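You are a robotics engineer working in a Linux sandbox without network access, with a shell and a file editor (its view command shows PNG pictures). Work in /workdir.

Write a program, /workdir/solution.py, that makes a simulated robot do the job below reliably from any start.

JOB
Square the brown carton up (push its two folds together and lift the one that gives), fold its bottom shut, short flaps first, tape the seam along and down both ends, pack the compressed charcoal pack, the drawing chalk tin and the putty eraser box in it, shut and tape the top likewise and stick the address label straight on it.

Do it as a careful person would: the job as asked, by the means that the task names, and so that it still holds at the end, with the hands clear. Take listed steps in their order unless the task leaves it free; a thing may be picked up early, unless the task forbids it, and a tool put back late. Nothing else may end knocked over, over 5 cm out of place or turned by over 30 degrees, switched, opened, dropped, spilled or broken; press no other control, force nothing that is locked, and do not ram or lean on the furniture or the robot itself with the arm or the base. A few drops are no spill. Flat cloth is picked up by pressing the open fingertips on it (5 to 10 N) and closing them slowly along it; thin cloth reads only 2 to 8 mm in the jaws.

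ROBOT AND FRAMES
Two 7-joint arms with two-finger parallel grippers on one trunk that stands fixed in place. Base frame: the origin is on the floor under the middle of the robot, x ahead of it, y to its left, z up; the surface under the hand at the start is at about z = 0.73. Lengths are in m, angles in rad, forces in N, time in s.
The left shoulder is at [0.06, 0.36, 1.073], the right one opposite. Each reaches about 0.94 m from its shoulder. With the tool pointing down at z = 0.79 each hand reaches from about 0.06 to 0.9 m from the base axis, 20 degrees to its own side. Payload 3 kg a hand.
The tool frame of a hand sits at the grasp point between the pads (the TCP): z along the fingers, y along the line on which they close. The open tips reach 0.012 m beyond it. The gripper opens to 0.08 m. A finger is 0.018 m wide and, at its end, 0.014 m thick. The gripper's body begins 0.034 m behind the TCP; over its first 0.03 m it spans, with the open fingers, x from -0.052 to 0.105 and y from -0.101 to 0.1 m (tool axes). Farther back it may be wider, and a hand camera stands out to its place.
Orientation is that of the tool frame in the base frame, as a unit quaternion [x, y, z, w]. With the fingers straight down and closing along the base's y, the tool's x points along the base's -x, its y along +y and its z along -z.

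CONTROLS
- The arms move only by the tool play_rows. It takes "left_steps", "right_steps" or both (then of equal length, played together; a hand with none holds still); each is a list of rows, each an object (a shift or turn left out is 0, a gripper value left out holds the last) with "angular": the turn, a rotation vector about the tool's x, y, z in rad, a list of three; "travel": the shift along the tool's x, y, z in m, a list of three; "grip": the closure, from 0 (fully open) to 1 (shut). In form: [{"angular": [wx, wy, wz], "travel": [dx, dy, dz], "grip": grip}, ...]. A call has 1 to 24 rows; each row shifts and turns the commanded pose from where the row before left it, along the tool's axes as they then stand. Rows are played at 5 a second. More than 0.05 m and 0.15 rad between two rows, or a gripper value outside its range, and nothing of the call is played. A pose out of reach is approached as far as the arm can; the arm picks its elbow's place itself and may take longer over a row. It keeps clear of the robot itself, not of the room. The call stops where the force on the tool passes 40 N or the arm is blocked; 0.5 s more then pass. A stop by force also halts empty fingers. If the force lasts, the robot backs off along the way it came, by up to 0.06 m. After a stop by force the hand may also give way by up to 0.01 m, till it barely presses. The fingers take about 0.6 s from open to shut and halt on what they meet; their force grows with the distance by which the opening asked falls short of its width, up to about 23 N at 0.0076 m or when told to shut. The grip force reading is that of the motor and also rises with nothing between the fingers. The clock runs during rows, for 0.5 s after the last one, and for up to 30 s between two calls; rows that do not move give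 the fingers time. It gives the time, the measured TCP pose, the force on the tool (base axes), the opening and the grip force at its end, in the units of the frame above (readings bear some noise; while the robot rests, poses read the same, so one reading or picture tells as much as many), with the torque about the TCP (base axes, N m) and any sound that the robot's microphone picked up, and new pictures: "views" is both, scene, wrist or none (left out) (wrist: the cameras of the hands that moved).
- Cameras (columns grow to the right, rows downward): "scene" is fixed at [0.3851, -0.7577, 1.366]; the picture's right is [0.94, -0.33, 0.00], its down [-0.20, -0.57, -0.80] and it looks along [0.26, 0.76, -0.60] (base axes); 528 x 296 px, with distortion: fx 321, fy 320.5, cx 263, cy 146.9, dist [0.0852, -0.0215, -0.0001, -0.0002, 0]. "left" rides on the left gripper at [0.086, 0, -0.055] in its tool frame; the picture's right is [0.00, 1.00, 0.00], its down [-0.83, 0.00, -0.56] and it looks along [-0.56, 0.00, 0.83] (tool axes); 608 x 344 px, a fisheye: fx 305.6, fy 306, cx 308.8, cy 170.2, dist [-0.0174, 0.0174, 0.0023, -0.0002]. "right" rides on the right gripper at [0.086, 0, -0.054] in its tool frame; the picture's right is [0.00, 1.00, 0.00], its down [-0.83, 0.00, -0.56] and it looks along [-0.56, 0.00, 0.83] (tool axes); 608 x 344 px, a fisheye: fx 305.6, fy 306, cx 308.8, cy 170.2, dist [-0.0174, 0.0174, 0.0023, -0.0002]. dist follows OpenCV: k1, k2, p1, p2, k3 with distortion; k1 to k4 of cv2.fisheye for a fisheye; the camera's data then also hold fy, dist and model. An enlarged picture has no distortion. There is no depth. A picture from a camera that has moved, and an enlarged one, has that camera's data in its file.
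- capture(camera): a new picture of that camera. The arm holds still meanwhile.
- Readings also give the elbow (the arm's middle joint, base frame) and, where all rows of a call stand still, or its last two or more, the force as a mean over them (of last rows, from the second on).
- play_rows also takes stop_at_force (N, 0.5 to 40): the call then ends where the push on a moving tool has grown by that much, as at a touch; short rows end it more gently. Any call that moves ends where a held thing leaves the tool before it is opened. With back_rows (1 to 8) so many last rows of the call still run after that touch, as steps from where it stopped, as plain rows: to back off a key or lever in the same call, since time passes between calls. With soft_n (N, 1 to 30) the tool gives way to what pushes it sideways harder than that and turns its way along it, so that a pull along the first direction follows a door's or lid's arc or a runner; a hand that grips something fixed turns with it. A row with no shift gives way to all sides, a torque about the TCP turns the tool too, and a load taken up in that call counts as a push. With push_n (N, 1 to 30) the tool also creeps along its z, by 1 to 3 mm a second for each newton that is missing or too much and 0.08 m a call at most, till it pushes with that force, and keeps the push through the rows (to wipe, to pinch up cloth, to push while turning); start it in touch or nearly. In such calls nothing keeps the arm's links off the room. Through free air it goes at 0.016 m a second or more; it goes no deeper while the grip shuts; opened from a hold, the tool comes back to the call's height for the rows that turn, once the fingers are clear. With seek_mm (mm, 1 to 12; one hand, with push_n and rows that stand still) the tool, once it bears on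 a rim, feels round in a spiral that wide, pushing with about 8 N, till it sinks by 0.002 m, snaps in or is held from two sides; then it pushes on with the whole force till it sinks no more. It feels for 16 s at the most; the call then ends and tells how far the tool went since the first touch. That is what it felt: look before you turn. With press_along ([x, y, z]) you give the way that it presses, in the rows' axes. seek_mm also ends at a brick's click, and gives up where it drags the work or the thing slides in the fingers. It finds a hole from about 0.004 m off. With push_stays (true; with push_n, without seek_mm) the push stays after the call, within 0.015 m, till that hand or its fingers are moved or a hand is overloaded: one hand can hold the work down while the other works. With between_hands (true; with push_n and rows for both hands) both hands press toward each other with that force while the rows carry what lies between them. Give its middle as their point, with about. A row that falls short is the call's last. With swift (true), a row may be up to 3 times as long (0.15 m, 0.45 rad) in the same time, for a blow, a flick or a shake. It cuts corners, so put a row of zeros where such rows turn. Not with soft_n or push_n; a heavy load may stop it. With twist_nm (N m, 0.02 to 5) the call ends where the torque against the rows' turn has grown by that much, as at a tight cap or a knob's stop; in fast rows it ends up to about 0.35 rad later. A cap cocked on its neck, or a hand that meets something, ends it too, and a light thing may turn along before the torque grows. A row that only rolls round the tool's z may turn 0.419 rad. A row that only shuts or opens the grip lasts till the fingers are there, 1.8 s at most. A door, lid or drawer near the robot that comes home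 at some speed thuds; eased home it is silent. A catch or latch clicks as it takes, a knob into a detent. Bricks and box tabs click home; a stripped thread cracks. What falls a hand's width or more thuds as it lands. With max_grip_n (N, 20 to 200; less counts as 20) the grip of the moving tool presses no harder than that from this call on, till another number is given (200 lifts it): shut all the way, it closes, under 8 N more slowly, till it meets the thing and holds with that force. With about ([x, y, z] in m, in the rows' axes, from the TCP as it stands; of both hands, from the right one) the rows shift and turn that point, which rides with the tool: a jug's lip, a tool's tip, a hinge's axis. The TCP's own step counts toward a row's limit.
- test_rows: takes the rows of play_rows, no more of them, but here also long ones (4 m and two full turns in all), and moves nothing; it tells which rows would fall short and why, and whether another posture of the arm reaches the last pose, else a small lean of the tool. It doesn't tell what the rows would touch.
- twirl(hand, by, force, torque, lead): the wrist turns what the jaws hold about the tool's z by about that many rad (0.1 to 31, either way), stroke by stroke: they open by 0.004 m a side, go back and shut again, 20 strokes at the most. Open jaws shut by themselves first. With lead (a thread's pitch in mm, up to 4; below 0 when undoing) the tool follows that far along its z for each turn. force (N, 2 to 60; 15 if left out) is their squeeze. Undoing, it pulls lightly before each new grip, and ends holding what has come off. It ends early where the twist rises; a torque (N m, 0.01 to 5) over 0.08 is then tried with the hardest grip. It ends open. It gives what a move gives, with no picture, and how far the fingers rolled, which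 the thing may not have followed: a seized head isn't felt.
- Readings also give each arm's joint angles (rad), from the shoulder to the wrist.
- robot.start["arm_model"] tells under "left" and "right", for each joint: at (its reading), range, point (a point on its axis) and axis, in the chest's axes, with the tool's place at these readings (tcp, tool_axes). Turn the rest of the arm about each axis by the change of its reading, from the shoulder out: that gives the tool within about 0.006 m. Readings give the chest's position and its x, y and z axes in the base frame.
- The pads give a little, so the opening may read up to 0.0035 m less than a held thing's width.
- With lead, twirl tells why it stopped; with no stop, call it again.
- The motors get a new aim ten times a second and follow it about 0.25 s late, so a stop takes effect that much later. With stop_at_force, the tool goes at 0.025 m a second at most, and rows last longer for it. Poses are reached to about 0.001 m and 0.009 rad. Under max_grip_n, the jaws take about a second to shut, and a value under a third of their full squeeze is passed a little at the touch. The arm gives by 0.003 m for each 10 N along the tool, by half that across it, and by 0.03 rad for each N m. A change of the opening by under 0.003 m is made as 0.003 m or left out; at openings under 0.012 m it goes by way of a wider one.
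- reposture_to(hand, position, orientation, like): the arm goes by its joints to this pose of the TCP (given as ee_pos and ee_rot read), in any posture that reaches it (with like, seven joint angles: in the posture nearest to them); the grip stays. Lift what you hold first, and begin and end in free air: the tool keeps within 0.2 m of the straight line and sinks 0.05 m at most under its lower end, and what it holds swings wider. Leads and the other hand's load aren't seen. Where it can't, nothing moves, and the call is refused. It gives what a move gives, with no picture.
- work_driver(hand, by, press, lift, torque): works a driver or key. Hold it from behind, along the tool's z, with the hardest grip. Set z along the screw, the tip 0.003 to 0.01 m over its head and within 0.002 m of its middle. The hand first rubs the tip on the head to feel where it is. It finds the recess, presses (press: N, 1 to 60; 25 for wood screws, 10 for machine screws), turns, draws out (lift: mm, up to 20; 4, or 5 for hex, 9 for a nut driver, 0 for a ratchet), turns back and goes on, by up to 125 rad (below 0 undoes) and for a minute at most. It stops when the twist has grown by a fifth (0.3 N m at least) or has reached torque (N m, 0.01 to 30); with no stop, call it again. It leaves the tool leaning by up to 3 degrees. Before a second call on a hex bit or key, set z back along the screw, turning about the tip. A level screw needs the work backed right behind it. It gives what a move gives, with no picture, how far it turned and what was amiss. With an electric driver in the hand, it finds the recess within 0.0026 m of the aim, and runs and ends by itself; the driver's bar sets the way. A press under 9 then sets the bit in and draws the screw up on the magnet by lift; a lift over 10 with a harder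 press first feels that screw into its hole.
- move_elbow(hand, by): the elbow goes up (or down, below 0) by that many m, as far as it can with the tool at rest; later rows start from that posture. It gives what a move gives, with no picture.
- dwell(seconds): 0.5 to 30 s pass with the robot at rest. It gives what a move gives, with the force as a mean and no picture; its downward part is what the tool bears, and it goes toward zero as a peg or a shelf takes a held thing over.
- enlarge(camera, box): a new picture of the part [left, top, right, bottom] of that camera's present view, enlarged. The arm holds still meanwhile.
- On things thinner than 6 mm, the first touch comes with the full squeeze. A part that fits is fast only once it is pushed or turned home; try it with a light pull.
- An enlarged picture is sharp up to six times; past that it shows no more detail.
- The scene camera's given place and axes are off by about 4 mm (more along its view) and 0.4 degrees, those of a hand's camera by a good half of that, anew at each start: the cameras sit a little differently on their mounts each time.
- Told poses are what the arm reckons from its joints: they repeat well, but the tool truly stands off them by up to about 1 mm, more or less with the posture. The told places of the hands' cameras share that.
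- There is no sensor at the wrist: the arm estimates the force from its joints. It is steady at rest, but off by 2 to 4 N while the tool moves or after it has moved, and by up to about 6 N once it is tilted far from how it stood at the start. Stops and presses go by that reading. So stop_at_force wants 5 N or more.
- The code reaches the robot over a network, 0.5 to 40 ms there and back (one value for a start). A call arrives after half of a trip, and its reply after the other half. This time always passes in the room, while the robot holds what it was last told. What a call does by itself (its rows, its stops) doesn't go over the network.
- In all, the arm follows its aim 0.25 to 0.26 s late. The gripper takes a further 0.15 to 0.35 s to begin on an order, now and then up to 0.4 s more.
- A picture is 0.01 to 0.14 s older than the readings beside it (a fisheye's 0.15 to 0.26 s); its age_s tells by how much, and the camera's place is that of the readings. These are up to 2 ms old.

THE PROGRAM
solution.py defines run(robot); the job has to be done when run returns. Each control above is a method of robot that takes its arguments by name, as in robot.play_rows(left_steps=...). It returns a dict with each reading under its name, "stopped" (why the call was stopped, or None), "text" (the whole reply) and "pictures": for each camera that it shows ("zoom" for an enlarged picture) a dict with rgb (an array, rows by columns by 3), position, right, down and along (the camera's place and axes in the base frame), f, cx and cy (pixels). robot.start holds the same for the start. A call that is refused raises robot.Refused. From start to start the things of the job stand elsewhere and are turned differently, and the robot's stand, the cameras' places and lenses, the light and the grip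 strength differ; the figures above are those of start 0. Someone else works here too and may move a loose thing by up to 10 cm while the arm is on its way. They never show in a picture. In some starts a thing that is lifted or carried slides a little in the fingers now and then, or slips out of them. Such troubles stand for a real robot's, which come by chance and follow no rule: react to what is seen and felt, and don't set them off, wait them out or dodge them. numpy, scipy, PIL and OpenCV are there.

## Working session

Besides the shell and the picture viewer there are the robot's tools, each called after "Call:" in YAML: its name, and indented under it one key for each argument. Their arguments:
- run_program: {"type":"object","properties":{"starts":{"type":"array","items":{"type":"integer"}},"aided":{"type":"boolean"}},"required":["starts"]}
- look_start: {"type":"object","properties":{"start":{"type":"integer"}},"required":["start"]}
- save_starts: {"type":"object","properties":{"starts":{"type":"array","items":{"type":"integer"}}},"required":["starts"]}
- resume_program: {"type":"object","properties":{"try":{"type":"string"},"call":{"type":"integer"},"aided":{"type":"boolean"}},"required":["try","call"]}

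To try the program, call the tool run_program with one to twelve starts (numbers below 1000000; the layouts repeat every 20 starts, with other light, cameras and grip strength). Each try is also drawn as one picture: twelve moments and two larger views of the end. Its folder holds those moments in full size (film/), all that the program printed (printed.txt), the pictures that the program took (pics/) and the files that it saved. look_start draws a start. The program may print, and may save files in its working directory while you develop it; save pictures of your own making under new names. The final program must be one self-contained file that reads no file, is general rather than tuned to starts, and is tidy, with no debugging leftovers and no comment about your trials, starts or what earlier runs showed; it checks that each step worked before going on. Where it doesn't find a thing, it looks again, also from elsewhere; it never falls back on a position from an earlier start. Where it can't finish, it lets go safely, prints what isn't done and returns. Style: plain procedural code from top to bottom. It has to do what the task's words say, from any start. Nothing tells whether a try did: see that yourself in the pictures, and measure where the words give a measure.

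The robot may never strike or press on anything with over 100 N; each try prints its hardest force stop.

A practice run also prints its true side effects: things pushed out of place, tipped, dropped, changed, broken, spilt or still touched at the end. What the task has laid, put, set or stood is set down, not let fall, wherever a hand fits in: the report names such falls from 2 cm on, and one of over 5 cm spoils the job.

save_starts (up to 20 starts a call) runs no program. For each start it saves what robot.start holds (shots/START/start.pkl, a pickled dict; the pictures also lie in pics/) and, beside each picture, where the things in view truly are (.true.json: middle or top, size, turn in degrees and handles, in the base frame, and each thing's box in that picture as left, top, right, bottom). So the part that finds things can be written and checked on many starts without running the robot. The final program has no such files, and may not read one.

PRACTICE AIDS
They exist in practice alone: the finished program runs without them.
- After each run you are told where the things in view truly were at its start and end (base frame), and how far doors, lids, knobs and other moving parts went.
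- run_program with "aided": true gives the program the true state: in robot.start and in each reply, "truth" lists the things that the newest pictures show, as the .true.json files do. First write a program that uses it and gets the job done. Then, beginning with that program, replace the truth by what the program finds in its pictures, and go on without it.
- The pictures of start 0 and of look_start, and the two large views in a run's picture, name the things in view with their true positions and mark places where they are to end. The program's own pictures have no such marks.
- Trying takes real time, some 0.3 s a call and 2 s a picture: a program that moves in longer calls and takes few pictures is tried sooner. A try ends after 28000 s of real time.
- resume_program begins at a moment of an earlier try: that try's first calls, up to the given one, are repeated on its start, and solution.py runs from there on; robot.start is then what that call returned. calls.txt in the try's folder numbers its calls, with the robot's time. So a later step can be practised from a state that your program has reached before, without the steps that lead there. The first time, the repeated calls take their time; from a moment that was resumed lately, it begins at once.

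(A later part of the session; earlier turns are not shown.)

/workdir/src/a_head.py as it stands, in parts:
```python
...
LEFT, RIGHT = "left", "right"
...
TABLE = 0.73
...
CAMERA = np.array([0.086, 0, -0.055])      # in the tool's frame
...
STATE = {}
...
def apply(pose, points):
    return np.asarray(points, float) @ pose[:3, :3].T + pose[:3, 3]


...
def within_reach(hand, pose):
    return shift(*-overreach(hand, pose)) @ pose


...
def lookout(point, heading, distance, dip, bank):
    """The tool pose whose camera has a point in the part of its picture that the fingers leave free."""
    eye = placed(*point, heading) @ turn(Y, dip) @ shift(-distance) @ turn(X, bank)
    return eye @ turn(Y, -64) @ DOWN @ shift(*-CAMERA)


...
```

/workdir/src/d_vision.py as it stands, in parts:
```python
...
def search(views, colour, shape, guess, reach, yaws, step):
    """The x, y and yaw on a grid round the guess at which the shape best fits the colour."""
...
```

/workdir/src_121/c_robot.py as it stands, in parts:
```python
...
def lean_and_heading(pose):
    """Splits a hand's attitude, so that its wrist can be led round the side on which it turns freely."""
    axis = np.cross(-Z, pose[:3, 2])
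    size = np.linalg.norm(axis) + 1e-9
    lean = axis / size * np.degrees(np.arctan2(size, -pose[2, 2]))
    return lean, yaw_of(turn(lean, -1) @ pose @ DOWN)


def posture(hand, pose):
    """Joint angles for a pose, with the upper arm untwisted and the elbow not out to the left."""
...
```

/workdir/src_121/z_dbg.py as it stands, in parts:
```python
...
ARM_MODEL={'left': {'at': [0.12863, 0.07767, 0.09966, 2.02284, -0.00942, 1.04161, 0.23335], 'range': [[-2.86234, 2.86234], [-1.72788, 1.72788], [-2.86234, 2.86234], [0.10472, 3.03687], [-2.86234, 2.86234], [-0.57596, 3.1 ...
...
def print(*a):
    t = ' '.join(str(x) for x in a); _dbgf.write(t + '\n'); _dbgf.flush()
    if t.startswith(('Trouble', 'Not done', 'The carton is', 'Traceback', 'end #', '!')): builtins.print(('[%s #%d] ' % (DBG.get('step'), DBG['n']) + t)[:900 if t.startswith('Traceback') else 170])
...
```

View /workdir/v/a.png

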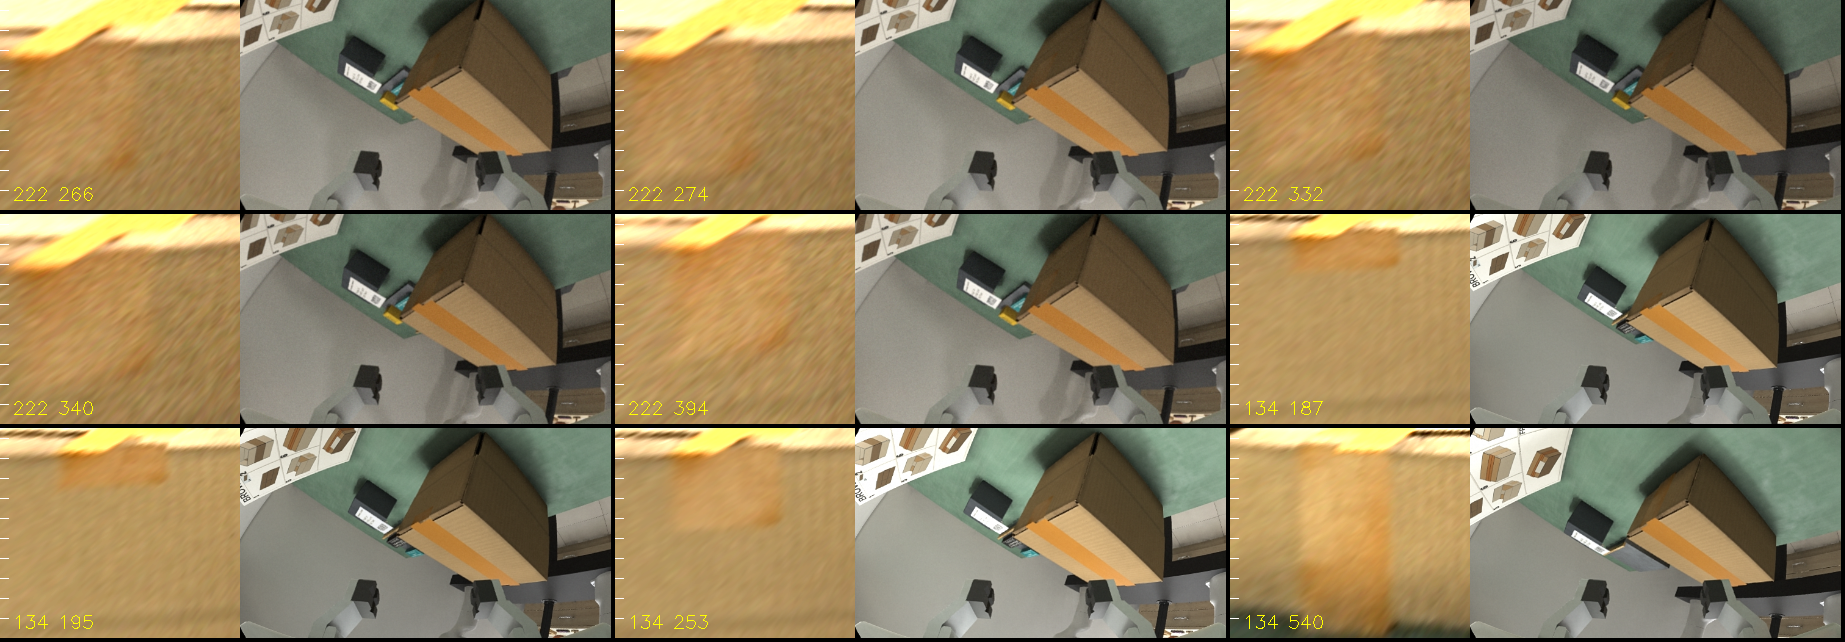

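```bash
cd /workdir && sed -n '/== 6/,/== 7/p' runs/126_start222/dbg.txt | grep "brown" | tail -7 | cut -c1-150; awk '$1>=262 && $1<=266' runs/126_start222/log.txt | cut -d'|' -f1,2 | cut -c1-200; python3 - <<'E'
import sys; sys.path.insert(0,'/workdir')
exec(''.join(open(f'/workdir/src/{f}.py').read() for f in ('a_head','b_shapes','c_robot')))
import re
s=open('src/z_dbg.py').read(); exec(re.search(r'ARM_MODEL=.*',s).group(0))
STATE.update({"arm model":ARM_MODEL,"readings":{"chest position":[0,0,1.073]}})
np.set_printoptions(precision=3,suppress=True)
for cx,cy in ((0.62,-0.24),(0.665,-0.17)):
  for h in (0.063,0.143):
    for head,dist,bank in ((110,0.27,-25),(120,0.25,-30),(125,0.25,-35),(130,0.25,-35)):
        p=(cx+0.1135,cy,TABLE+h); T=within_reach(RIGHT,lookout(p,head,dist,35,bank)); eye=apply(T,CAMERA)
        body=apply(T,[(x,y,z) for x in (-0.025,0.025) for y in (-0.1,0.1) for z in (-0.034,-0.1)])
        print(cx,h,head,bank,'eye',eye-p,'body',body[body[:,0].argmax()][::2],body[:,2].min().round(3),'head %.0f'%lean_and_heading(T)[1],posture(RIGHT,T).round(1))
E
```

```text
  fit 391 brown stan q0.31 (0.630 -0.170 4.6) [ 85 -36 -43   4 -40] err -9.5 -1.3 0.6 bbf=90 fbf=90 lbf=90 lw=88
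  fit 391 brown stan q0.15 (0.622 -0.169 14.4) [ 94 -76 -59 -13  -3] err -18.1 -0.0 10.4 bbf=90 fbf=90 lbf=90 lw=88
  fit 391 brown stan q0.45 (0.642 -0.170 3.8) [ 88 -34 -41  99  88] err 1.8 -1.1 -0.2 bbf=90 fbf=90 lbf=90 lw=88
  fit 391 brown stan q0.45 (0.642 -0.170 3.8) [ 88 -34 -41  99  88] err 1.8 -1.1 -0.2 bbf=90 fbf=90 lbf=90 lw=88
  fit 391 brown stan q0.56 (0.642 -0.169 4.2) [ 88  26  22 100  88] err 1.6 -1.0 0.2 bbf=90 fbf=90 lbf=90 lw=88
  fit 391 brown stan q0.55 (0.642 -0.169 4.1) [88 10 22 97 88] err 1.6 -1.0 0.1 bbf=90 fbf=90 lbf=90 lw=88
  fit 391 brown stan q0.90 (0.641 -0.169 4.4) [88 88 92 83 88] err 1.1 -0.5 0.4 bbf=90 fbf=90 lbf=90 lw=88
262 t0 capt pictures:697<look_at:704 |  
263 t0 capt pictures:697<look_at:704 |  
264 t498 repo straighten:471<travel:484 | R[0.4808, -0.3234, 1.1688] F[-0.2, 0.3, 0.2] o0.0560 E[-0.04 -0.36  1.38] 
265 t502 play travel:488<look_at:703 | R[0.7642, -0.2891, 1.0162] F[-0.5, -0.3, 0.5] o0.0560 E[ 0.3  -0.36  1.29] 
266 t0 capt pictures:697<look_at:704 |  
0.62 0.063 110 -25 eye [ 0.076 -0.208  0.155] body [0.847 0.99 ] 0.921 head 130 [-0.1  0.6  0.   1.5  0.6  1.2 -2.7]
0.62 0.063 120 -30 eye [ 0.102 -0.177  0.143] body [0.851 1.038] 0.902 head 144 [-0.1  0.7  0.   1.4  0.6  1.2 -2.9]
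0.62 0.063 125 -35 eye [ 0.117 -0.168  0.143] body [0.851 1.041] 0.894 head 153 [-0.1  0.8  0.   1.3  0.6  1.3 -3. ]
0.62 0.063 130 -35 eye [ 0.132 -0.157  0.143] body [0.859 1.041] 0.894 head 158 [-0.1  0.9  0.   1.2  0.6  1.4 -3.1]
0.62 0.143 110 -25 eye [ 0.076 -0.208  0.155] body [0.847 1.07 ] 1.001 head 130 [-0.1  0.6  0.   1.5  0.6  1.3 -2.6]
0.62 0.143 120 -30 eye [ 0.102 -0.177  0.143] body [0.851 1.118] 0.982 head 144 [-0.1  0.6  0.   1.3  0.6  1.4 -2.8]
0.62 0.143 125 -35 eye [ 0.117 -0.168  0.143] body [0.851 1.121] 0.974 head 153 [-0.1  0.7  0.   1.3  0.6  1.4 -3. ]
0.62 0.143 130 -35 eye [ 0.132 -0.157  0.143] body [0.859 1.121] 0.974 head 158 [-0.1  0.8  0.   1.1  0.6  1.5 -3. ]
0.665 0.063 110 -25 eye [ 0.076 -0.208  0.155] body [0.892 0.99 ] 0.921 head 130 [-0.   0.8  0.   1.3  0.6  1.2 -2.6]
0.665 0.063 120 -30 eye [ 0.102 -0.177  0.143] body [0.896 1.038] 0.902 head 144 [-0.   0.9  0.   1.1  0.6  1.3 -2.8]
0.665 0.063 125 -35 eye [ 0.11  -0.167  0.143] body [0.888 1.041] 0.894 head 153 [-0.   0.9  0.   1.1  0.6  1.3 -2.9]
0.665 0.063 130 -35 eye [ 0.105 -0.156  0.143] body [0.877 1.041] 0.894 head 158 [-0.   0.9  0.   1.1  0.6  1.4 -3. ]
0.665 0.143 110 -25 eye [ 0.076 -0.208  0.155] body [0.892 1.07 ] 1.001 head 130 [-0.   0.7  0.   1.2  0.6  1.3 -2.5]
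0.665 0.143 120 -30 eye [ 0.102 -0.177  0.143] body [0.896 1.118] 0.982 head 144 [-0.   0.8  0.   1.1  0.6  1.4 -2.7]
0.665 0.143 125 -35 eye [ 0.105 -0.167  0.143] body [0.883 1.121] 0.974 head 153 [-0.   0.8  0.   1.1  0.6  1.4 -2.8]
0.665 0.143 130 -35 eye [ 0.099 -0.156  0.143] body [0.872 1.121] 0.974 head 158 [-0.   0.8  0.   1.1  0.6  1.5 -2.9]
```

```bash
cd /workdir && grep -E "fit (263|271|329|337) " runs/126_start222/dbg.txt | cut -c1-110; grep -E "fit (2[0-4][0-9]) brown" runs/126_start222/dbg.txt | tail -4 | cut -c1-110; ./lg 126_start222 228 260 | cut -c1-130 | head -30
```

```text
  fit 271 brown stan q0.83 (0.631 -0.169 1.0) [89 81 82 90 90] err -5.6 0.0 -0.0 bbf=90 fbf=90 lbf=90 lw=88
  fit 329 brown stan q0.79 (0.635 -0.169 3.4) [91 81 91 90 90] err -3.6 0.3 0.4 bbf=90 fbf=90 lbf=90 lw=88
  fit 329 brown stan q0.79 (0.635 -0.169 3.4) [91 81 91 90 90] err -3.6 0.3 0.4 bbf=90 fbf=90 lbf=90 lw=88
  fit 329 brown stan q0.42 (0.631 -0.170 2.7) [ 87  10 -24   5 -42] err -7.7 -0.7 -0.3 bbf=90 fbf=90 lbf=90 lw
  fit 329 brown stan q0.42 (0.631 -0.170 2.7) [ 87  10 -24   5 -42] err -7.7 -0.7 -0.3 bbf=90 fbf=90 lbf=90 lw
  fit 329 brown stan q0.47 (0.640 -0.169 2.8) [88 10 -8 64 88] err 1.2 -0.3 -0.2 bbf=90 fbf=90 lbf=90 lw=88
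  fit 329 brown stan q0.47 (0.640 -0.169 2.8) [88 10 -8 64 88] err 1.2 -0.3 -0.2 bbf=90 fbf=90 lbf=90 lw=88
  fit 329 brown stan q0.26 (0.632 -0.170 2.8) [ 85 -33 -38   7  -3] err -6.7 -0.8 -0.2 bbf=90 fbf=90 lbf=90 lw
  fit 329 brown stan q0.26 (0.632 -0.170 2.8) [ 85 -33 -38   7  -3] err -6.7 -0.8 -0.2 bbf=90 fbf=90 lbf=90 lw
  fit 329 brown stan q0.38 (0.640 -0.169 2.7) [ 88 -34 -39  82  88] err 1.3 -0.3 -0.3 bbf=90 fbf=90 lbf=90 lw=
  fit 329 brown stan q0.38 (0.640 -0.169 2.7) [ 88 -34 -39  82  88] err 1.3 -0.3 -0.3 bbf=90 fbf=90 lbf=90 lw=
  fit 329 brown stan q0.50 (0.640 -0.169 2.9) [88 28 25 89 88] err 1.2 -0.2 -0.1 bbf=90 fbf=90 lbf=90 lw=88
  fit 329 brown stan q0.50 (0.640 -0.169 2.9) [88 28 25 89 88] err 1.2 -0.2 -0.1 bbf=90 fbf=90 lbf=90 lw=88
  fit 329 brown stan q0.78 (0.635 -0.169 3.4) [91 82 85 81 88] err -3.1 0.2 0.4 bbf=90 fbf=90 lbf=90 lw=88
  fit 329 brown stan q0.78 (0.635 -0.169 3.4) [91 82 85 81 88] err -3.1 0.2 0.4 bbf=90 fbf=90 lbf=90 lw=88
  fit 329 brown stan q0.79 (0.635 -0.169 3.4) [91 81 91 90 90] err -3.6 0.3 0.4 bbf=90 fbf=90 lbf=90 lw=88
  fit 329 brown stan q0.79 (0.635 -0.169 3.4) [91 81 91 90 90] err -3.6 0.3 0.4 bbf=90 fbf=90 lbf=90 lw=88
  fit 337 brown stan q0.78 (0.635 -0.169 3.5) [91 81 85 84 90] err -3.3 0.4 0.5 bbf=90 fbf=90 lbf=90 lw=88
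  fit 337 brown stan q0.78 (0.635 -0.169 3.5) [91 81 85 84 90] err -3.3 0.4 0.5 bbf=90 fbf=90 lbf=90 lw=88
  fit 337 brown stan q0.47 (0.631 -0.170 2.8) [ 87  10  -3   5 -40] err -7.4 -0.6 -0.2 bbf=90 fbf=90 lbf=90 lw
  fit 337 brown stan q0.47 (0.631 -0.170 2.8) [ 87  10  -3   5 -40] err -7.4 -0.6 -0.2 bbf=90 fbf=90 lbf=90 lw
  fit 337 brown stan q0.50 (0.640 -0.169 2.9) [88 11 24 88 88] err 1.1 -0.1 -0.1 bbf=90 fbf=90 lbf=90 lw=88
  fit 337 brown stan q0.50 (0.640 -0.169 2.9) [88 11 24 88 88] err 1.1 -0.1 -0.1 bbf=90 fbf=90 lbf=90 lw=88
  fit 337 brown stan q0.27 (0.635 -0.169 3.4) [ 91 -30 -41   4  21] err -3.8 0.3 0.4 bbf=90 fbf=90 lbf=90 lw=8
  fit 337 brown stan q0.27 (0.635 -0.169 3.4) [ 91 -30 -41   4  21] err -3.8 0.3 0.4 bbf=90 fbf=90 lbf=90 lw=8
  fit 337 brown stan q0.38 (0.640 -0.169 2.6) [ 88 -38 -40  86  88] err 1.3 -0.2 -0.4 bbf=90 fbf=90 lbf=90 lw=
  fit 337 brown stan q0.39 (0.639 -0.169 2.6) [ 88 -32 -40  53  88] err 1.0 -0.2 -0.4 bbf=90 fbf=90 lbf=90 lw=
  fit 337 brown stan q0.51 (0.640 -0.169 2.8) [88 11 24 91 88] err 1.1 -0.1 -0.2 bbf=90 fbf=90 lbf=90 lw=88
  fit 337 brown stan q0.51 (0.640 -0.169 2.8) [88 11 24 91 88] err 1.1 -0.1 -0.2 bbf=90 fbf=90 lbf=90 lw=88
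  fit 337 brown stan q0.77 (0.635 -0.169 3.5) [91 81 85 82 88] err -3.2 0.4 0.5 bbf=90 fbf=90 lbf=90 lw=88
  fit 337 brown stan q0.77 (0.635 -0.169 3.5) [91 81 85 82 88] err -3.2 0.4 0.5 bbf=90 fbf=90 lbf=90 lw=88
  fit 337 brown stan q0.77 (0.635 -0.169 3.5) [91 81 85 90 90] err -3.3 0.4 0.5 bbf=90 fbf=90 lbf=90 lw=88
  fit 337 brown stan q0.77 (0.635 -0.169 3.5) [91 81 85 90 90] err -3.3 0.4 0.5 bbf=90 fbf=90 lbf=90 lw=88
  fit 209 brown stan q0.84 (0.632 -0.171 0.4) [89 54 53 83 88] err -2.3 -0.5 0.4 bbf=53 fbf=53 lbf=89 lw=88 rb
228 t428 run_gun:1268| R[0.624,-0.4673,0.7645] F[-0.1,-1.0,-4.2] o0.0220 | bbf=90 fbf=89 lbf=90 lw=88 rbf=91 c[0.631,-0.252,0.856]
229 t432 run_gun:1269| R[0.7239,-0.3867,1.0562] F[-1.0,3.8,-2.3] o0.0220 | bbf=90 fbf=89 lbf=90 lw=88 rbf=91 c[0.631,-0.252,0.856]
230 t435 roll:1221| R[0.7676,-0.1657,1.0318] F[-1.7,4.0,-2.5] o0.0220 | bbf=89 fbf=89 lbf=90 lw=88 rbf=91 c[0.631,-0.252,0.856] y0
232 t436 roll:1221| R[0.7676,-0.1659,1.0317] F[-1.7,3.9,-2.5] o0.0220 | bbf=89 fbf=89 lbf=90 lw=88 rbf=91 c[0.631,-0.252,0.856] y0
233 t437 roll:1221| R[0.7516,-0.1665,1.033] F[4.8,2.9,-1.4] o0.0220 | bbf=89 fbf=89 lbf=90 lw=88 rbf=91 c[0.63,-0.252,0.856] y0 t9
234 t440 roll:1221| R[0.7706,-0.1657,1.0976] F[-0.9,2.5,-1.2] o0.0220 | bbf=90 fbf=89 lbf=90 lw=88 rbf=91 c[0.63,-0.252,0.856] y0 
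235 t441 roll:1221| R[0.7704,-0.166,1.0948] F[-0.5,3.1,-1.3] o0.0220 | bbf=90 fbf=89 lbf=90 lw=88 rbf=91 c[0.63,-0.252,0.856] y0 t
236 t442 roll:1221| R[0.7701,-0.166,1.0932] F[-1.0,3.2,-1.3] o0.0220 | bbf=90 fbf=89 lbf=90 lw=88 rbf=91 c[0.63,-0.252,0.856] y0 t
237 t443 roll:1221| R[0.7704,-0.1659,1.0915] F[-1.1,3.0,-0.5] o0.0220 | bbf=90 fbf=90 lbf=90 lw=88 rbf=91 c[0.63,-0.252,0.856] y0 
238 t444 roll:1221| R[0.7701,-0.166,1.0907] F[-0.7,3.3,1.7] o0.0220 | bbf=90 fbf=90 lbf=90 lw=88 rbf=91 c[0.63,-0.252,0.856] y0 t9
239 t445 roll:1221| R[0.77,-0.1659,1.0905] F[0.0,3.3,5.6] o0.0220 | bbf=90 fbf=90 lbf=90 lw=88 rbf=91 c[0.63,-0.252,0.856] y0 t90 
240 t446 roll:1221| R[0.7275,-0.1663,1.0903] F[-0.4,4.4,5.7] o0.0220 | bbf=90 fbf=90 lbf=90 lw=88 rbf=91 c[0.63,-0.252,0.856] y0 t
241 t448 run_gun:1281| L[0.5757,-0.1709,0.928] F[-0.2,-1.1,0.8] o0.0640 | bbf=90 fbf=90 lbf=90 lw=88 rbf=91 c[0.63,-0.252,0.856] y
242 t451 run_gun:1282| L[0.6319,-0.109,0.9415] F[-0.1,1.2,0.6] o0.0640 | bbf=90 fbf=90 lbf=90 lw=88 rbf=91 c[0.63,-0.252,0.856] y0
243 t453 run_gun:1283| L[0.6325,-0.1092,0.9186] F[-2.6,2.5,11.7] o0.0640 | bbf=90 fbf=90 lbf=90 lw=88 rbf=91 c[0.63,-0.252,0.856] 
244 t458 roll:1221| R[0.4949,-0.1682,1.074] F[-2.1,2.9,15.1] o0.0224 | bbf=90 fbf=90 lbf=90 lw=88 rbf=91 c[0.63,-0.253,0.856] y0 t
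245 t463 roll:1221| R[0.3454,-0.1693,0.98] F[-1.6,3.8,-1.9] o0.0220 | bbf=90 fbf=90 lbf=90 lw=88 rbf=91 c[0.63,-0.253,0.856] y0 t9
246 t464 roll:1221| R[0.3541,-0.1688,0.9789] F[-8.6,3.7,-0.4] o0.0220 | bbf=90 fbf=90 lbf=90 lw=88 rbf=91 c[0.635,-0.252,0.856] y1
247 t466 roll:1221| R[0.3546,-0.1688,0.9339] F[-6.5,3.3,-1.3] o0.0220 | bbf=90 fbf=90 lbf=90 lw=88 rbf=91 c[0.636,-0.251,0.856] y1
248 t468 roll:1221| R[0.4086,-0.1691,0.9986] F[-1.9,2.6,-2.8] o0.0220 | bbf=90 fbf=90 lbf=90 lw=88 rbf=91 c[0.636,-0.252,0.856] y1
249 t469 roll:1221| R[0.4214,-0.1695,1.0075] F[-0.4,3.5,-3.4] o0.0220 | bbf=90 fbf=90 lbf=90 lw=88 rbf=91 c[0.636,-0.251,0.856] y1
250 t470 roll:1221| R[0.4319,-0.1686,1.0128] F[-3.0,3.8,-3.4] o0.0220 | bbf=90 fbf=90 lbf=90 lw=88 rbf=91 c[0.636,-0.251,0.856] y1
251 t473 roll:1221| R[0.4069,-0.3688,1.0952] F[-0.9,4.4,-1.2] o0.0220 | bbf=90 fbf=90 lbf=90 lw=88 rbf=91 c[0.636,-0.251,0.856] y1
252 t478 run_gun:1290| R[0.6254,-0.4665,0.7837] F[-0.7,-0.5,-3.3] o0.0220 | bbf=90 fbf=90 lbf=90 lw=88 rbf=91 c[0.636,-0.252,0.856
253 t480 travel:488| R[0.6783,-0.711,0.7831] F[-0.9,-0.1,-4.0] o0.0220 | bbf=90 fbf=90 lbf=90 lw=88 rbf=91 c[0.636,-0.252,0.856] y
254 t482 lay_gun:887| R[0.6787,-0.7101,0.7592] F[-0.1,0.9,0.6] o0.0220 | bbf=90 fbf=90 lbf=90 lw=88 rbf=91 c[0.636,-0.252,0.856] y
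255 t484 set_jaws:417| R[0.6789,-0.7102,0.759] F[0.5,0.0,1.3] o0.0560 | bbf=90 fbf=90 lbf=90 lw=88 rbf=91 c[0.636,-0.252,0.856] y1
256 t485 lay_gun:890| R[0.6774,-0.7102,0.9283] F[-1.3,0.0,0.2] o0.0560 | bbf=90 fbf=90 lbf=90 lw=88 rbf=91 c[0.636,-0.252,0.856] y
257 t486 run_gun:1292| L[0.6317,-0.1091,0.9362] F[1.4,-0.2,0.3] o0.0640 | bbf=90 fbf=90 lbf=90 lw=88 rbf=91 c[0.635,-0.251,0.856] 
258 t487 run_gun:1293| L[0.6326,-0.1093,1.0319] F[0.0,0.1,0.5] o0.0640 | bbf=90 fbf=90 lbf=90 lw=88 rbf=91 c[0.635,-0.251,0.856] y
```

```bash
cd /workdir; ls; wc -l src/*
```

```text
cam.py
dv.py
e1.py
e_label.py
ed.py
fallback_112.py
fl.sh
kin.py
lg
lib0.py
mk.py
mkx.py
p.py
pics
pr.sh
runs
shots
solution.py
src
src_075
src_087
src_109
src_112
src_121
start0
t1.py
t10.py
t11.py
t12.py
t13.py
t14.py
t15.py
t16.py
t17.py
t18.py
t19.py
t2.py
t20.py
t21.py
t22.py
t23.py
t24.py
t25.py
t26.py
t27.py
t28.py
t29.py
t3.py
t30.py
t31.py
t32.py
t33.py
t34.py
t35.py
t36.py
t37.py
t38.py
t39.py
t4.py
t5.py
t6.py
t7.py
t8.py
t9.py
tile.py
v
x.py
  240 src/a_head.py
   92 src/b_shapes.py
  170 src/c_robot.py
  291 src/d_vision.py
  875 src/e_steps.py
  109 src/z_dbg.py
 1777 total
```

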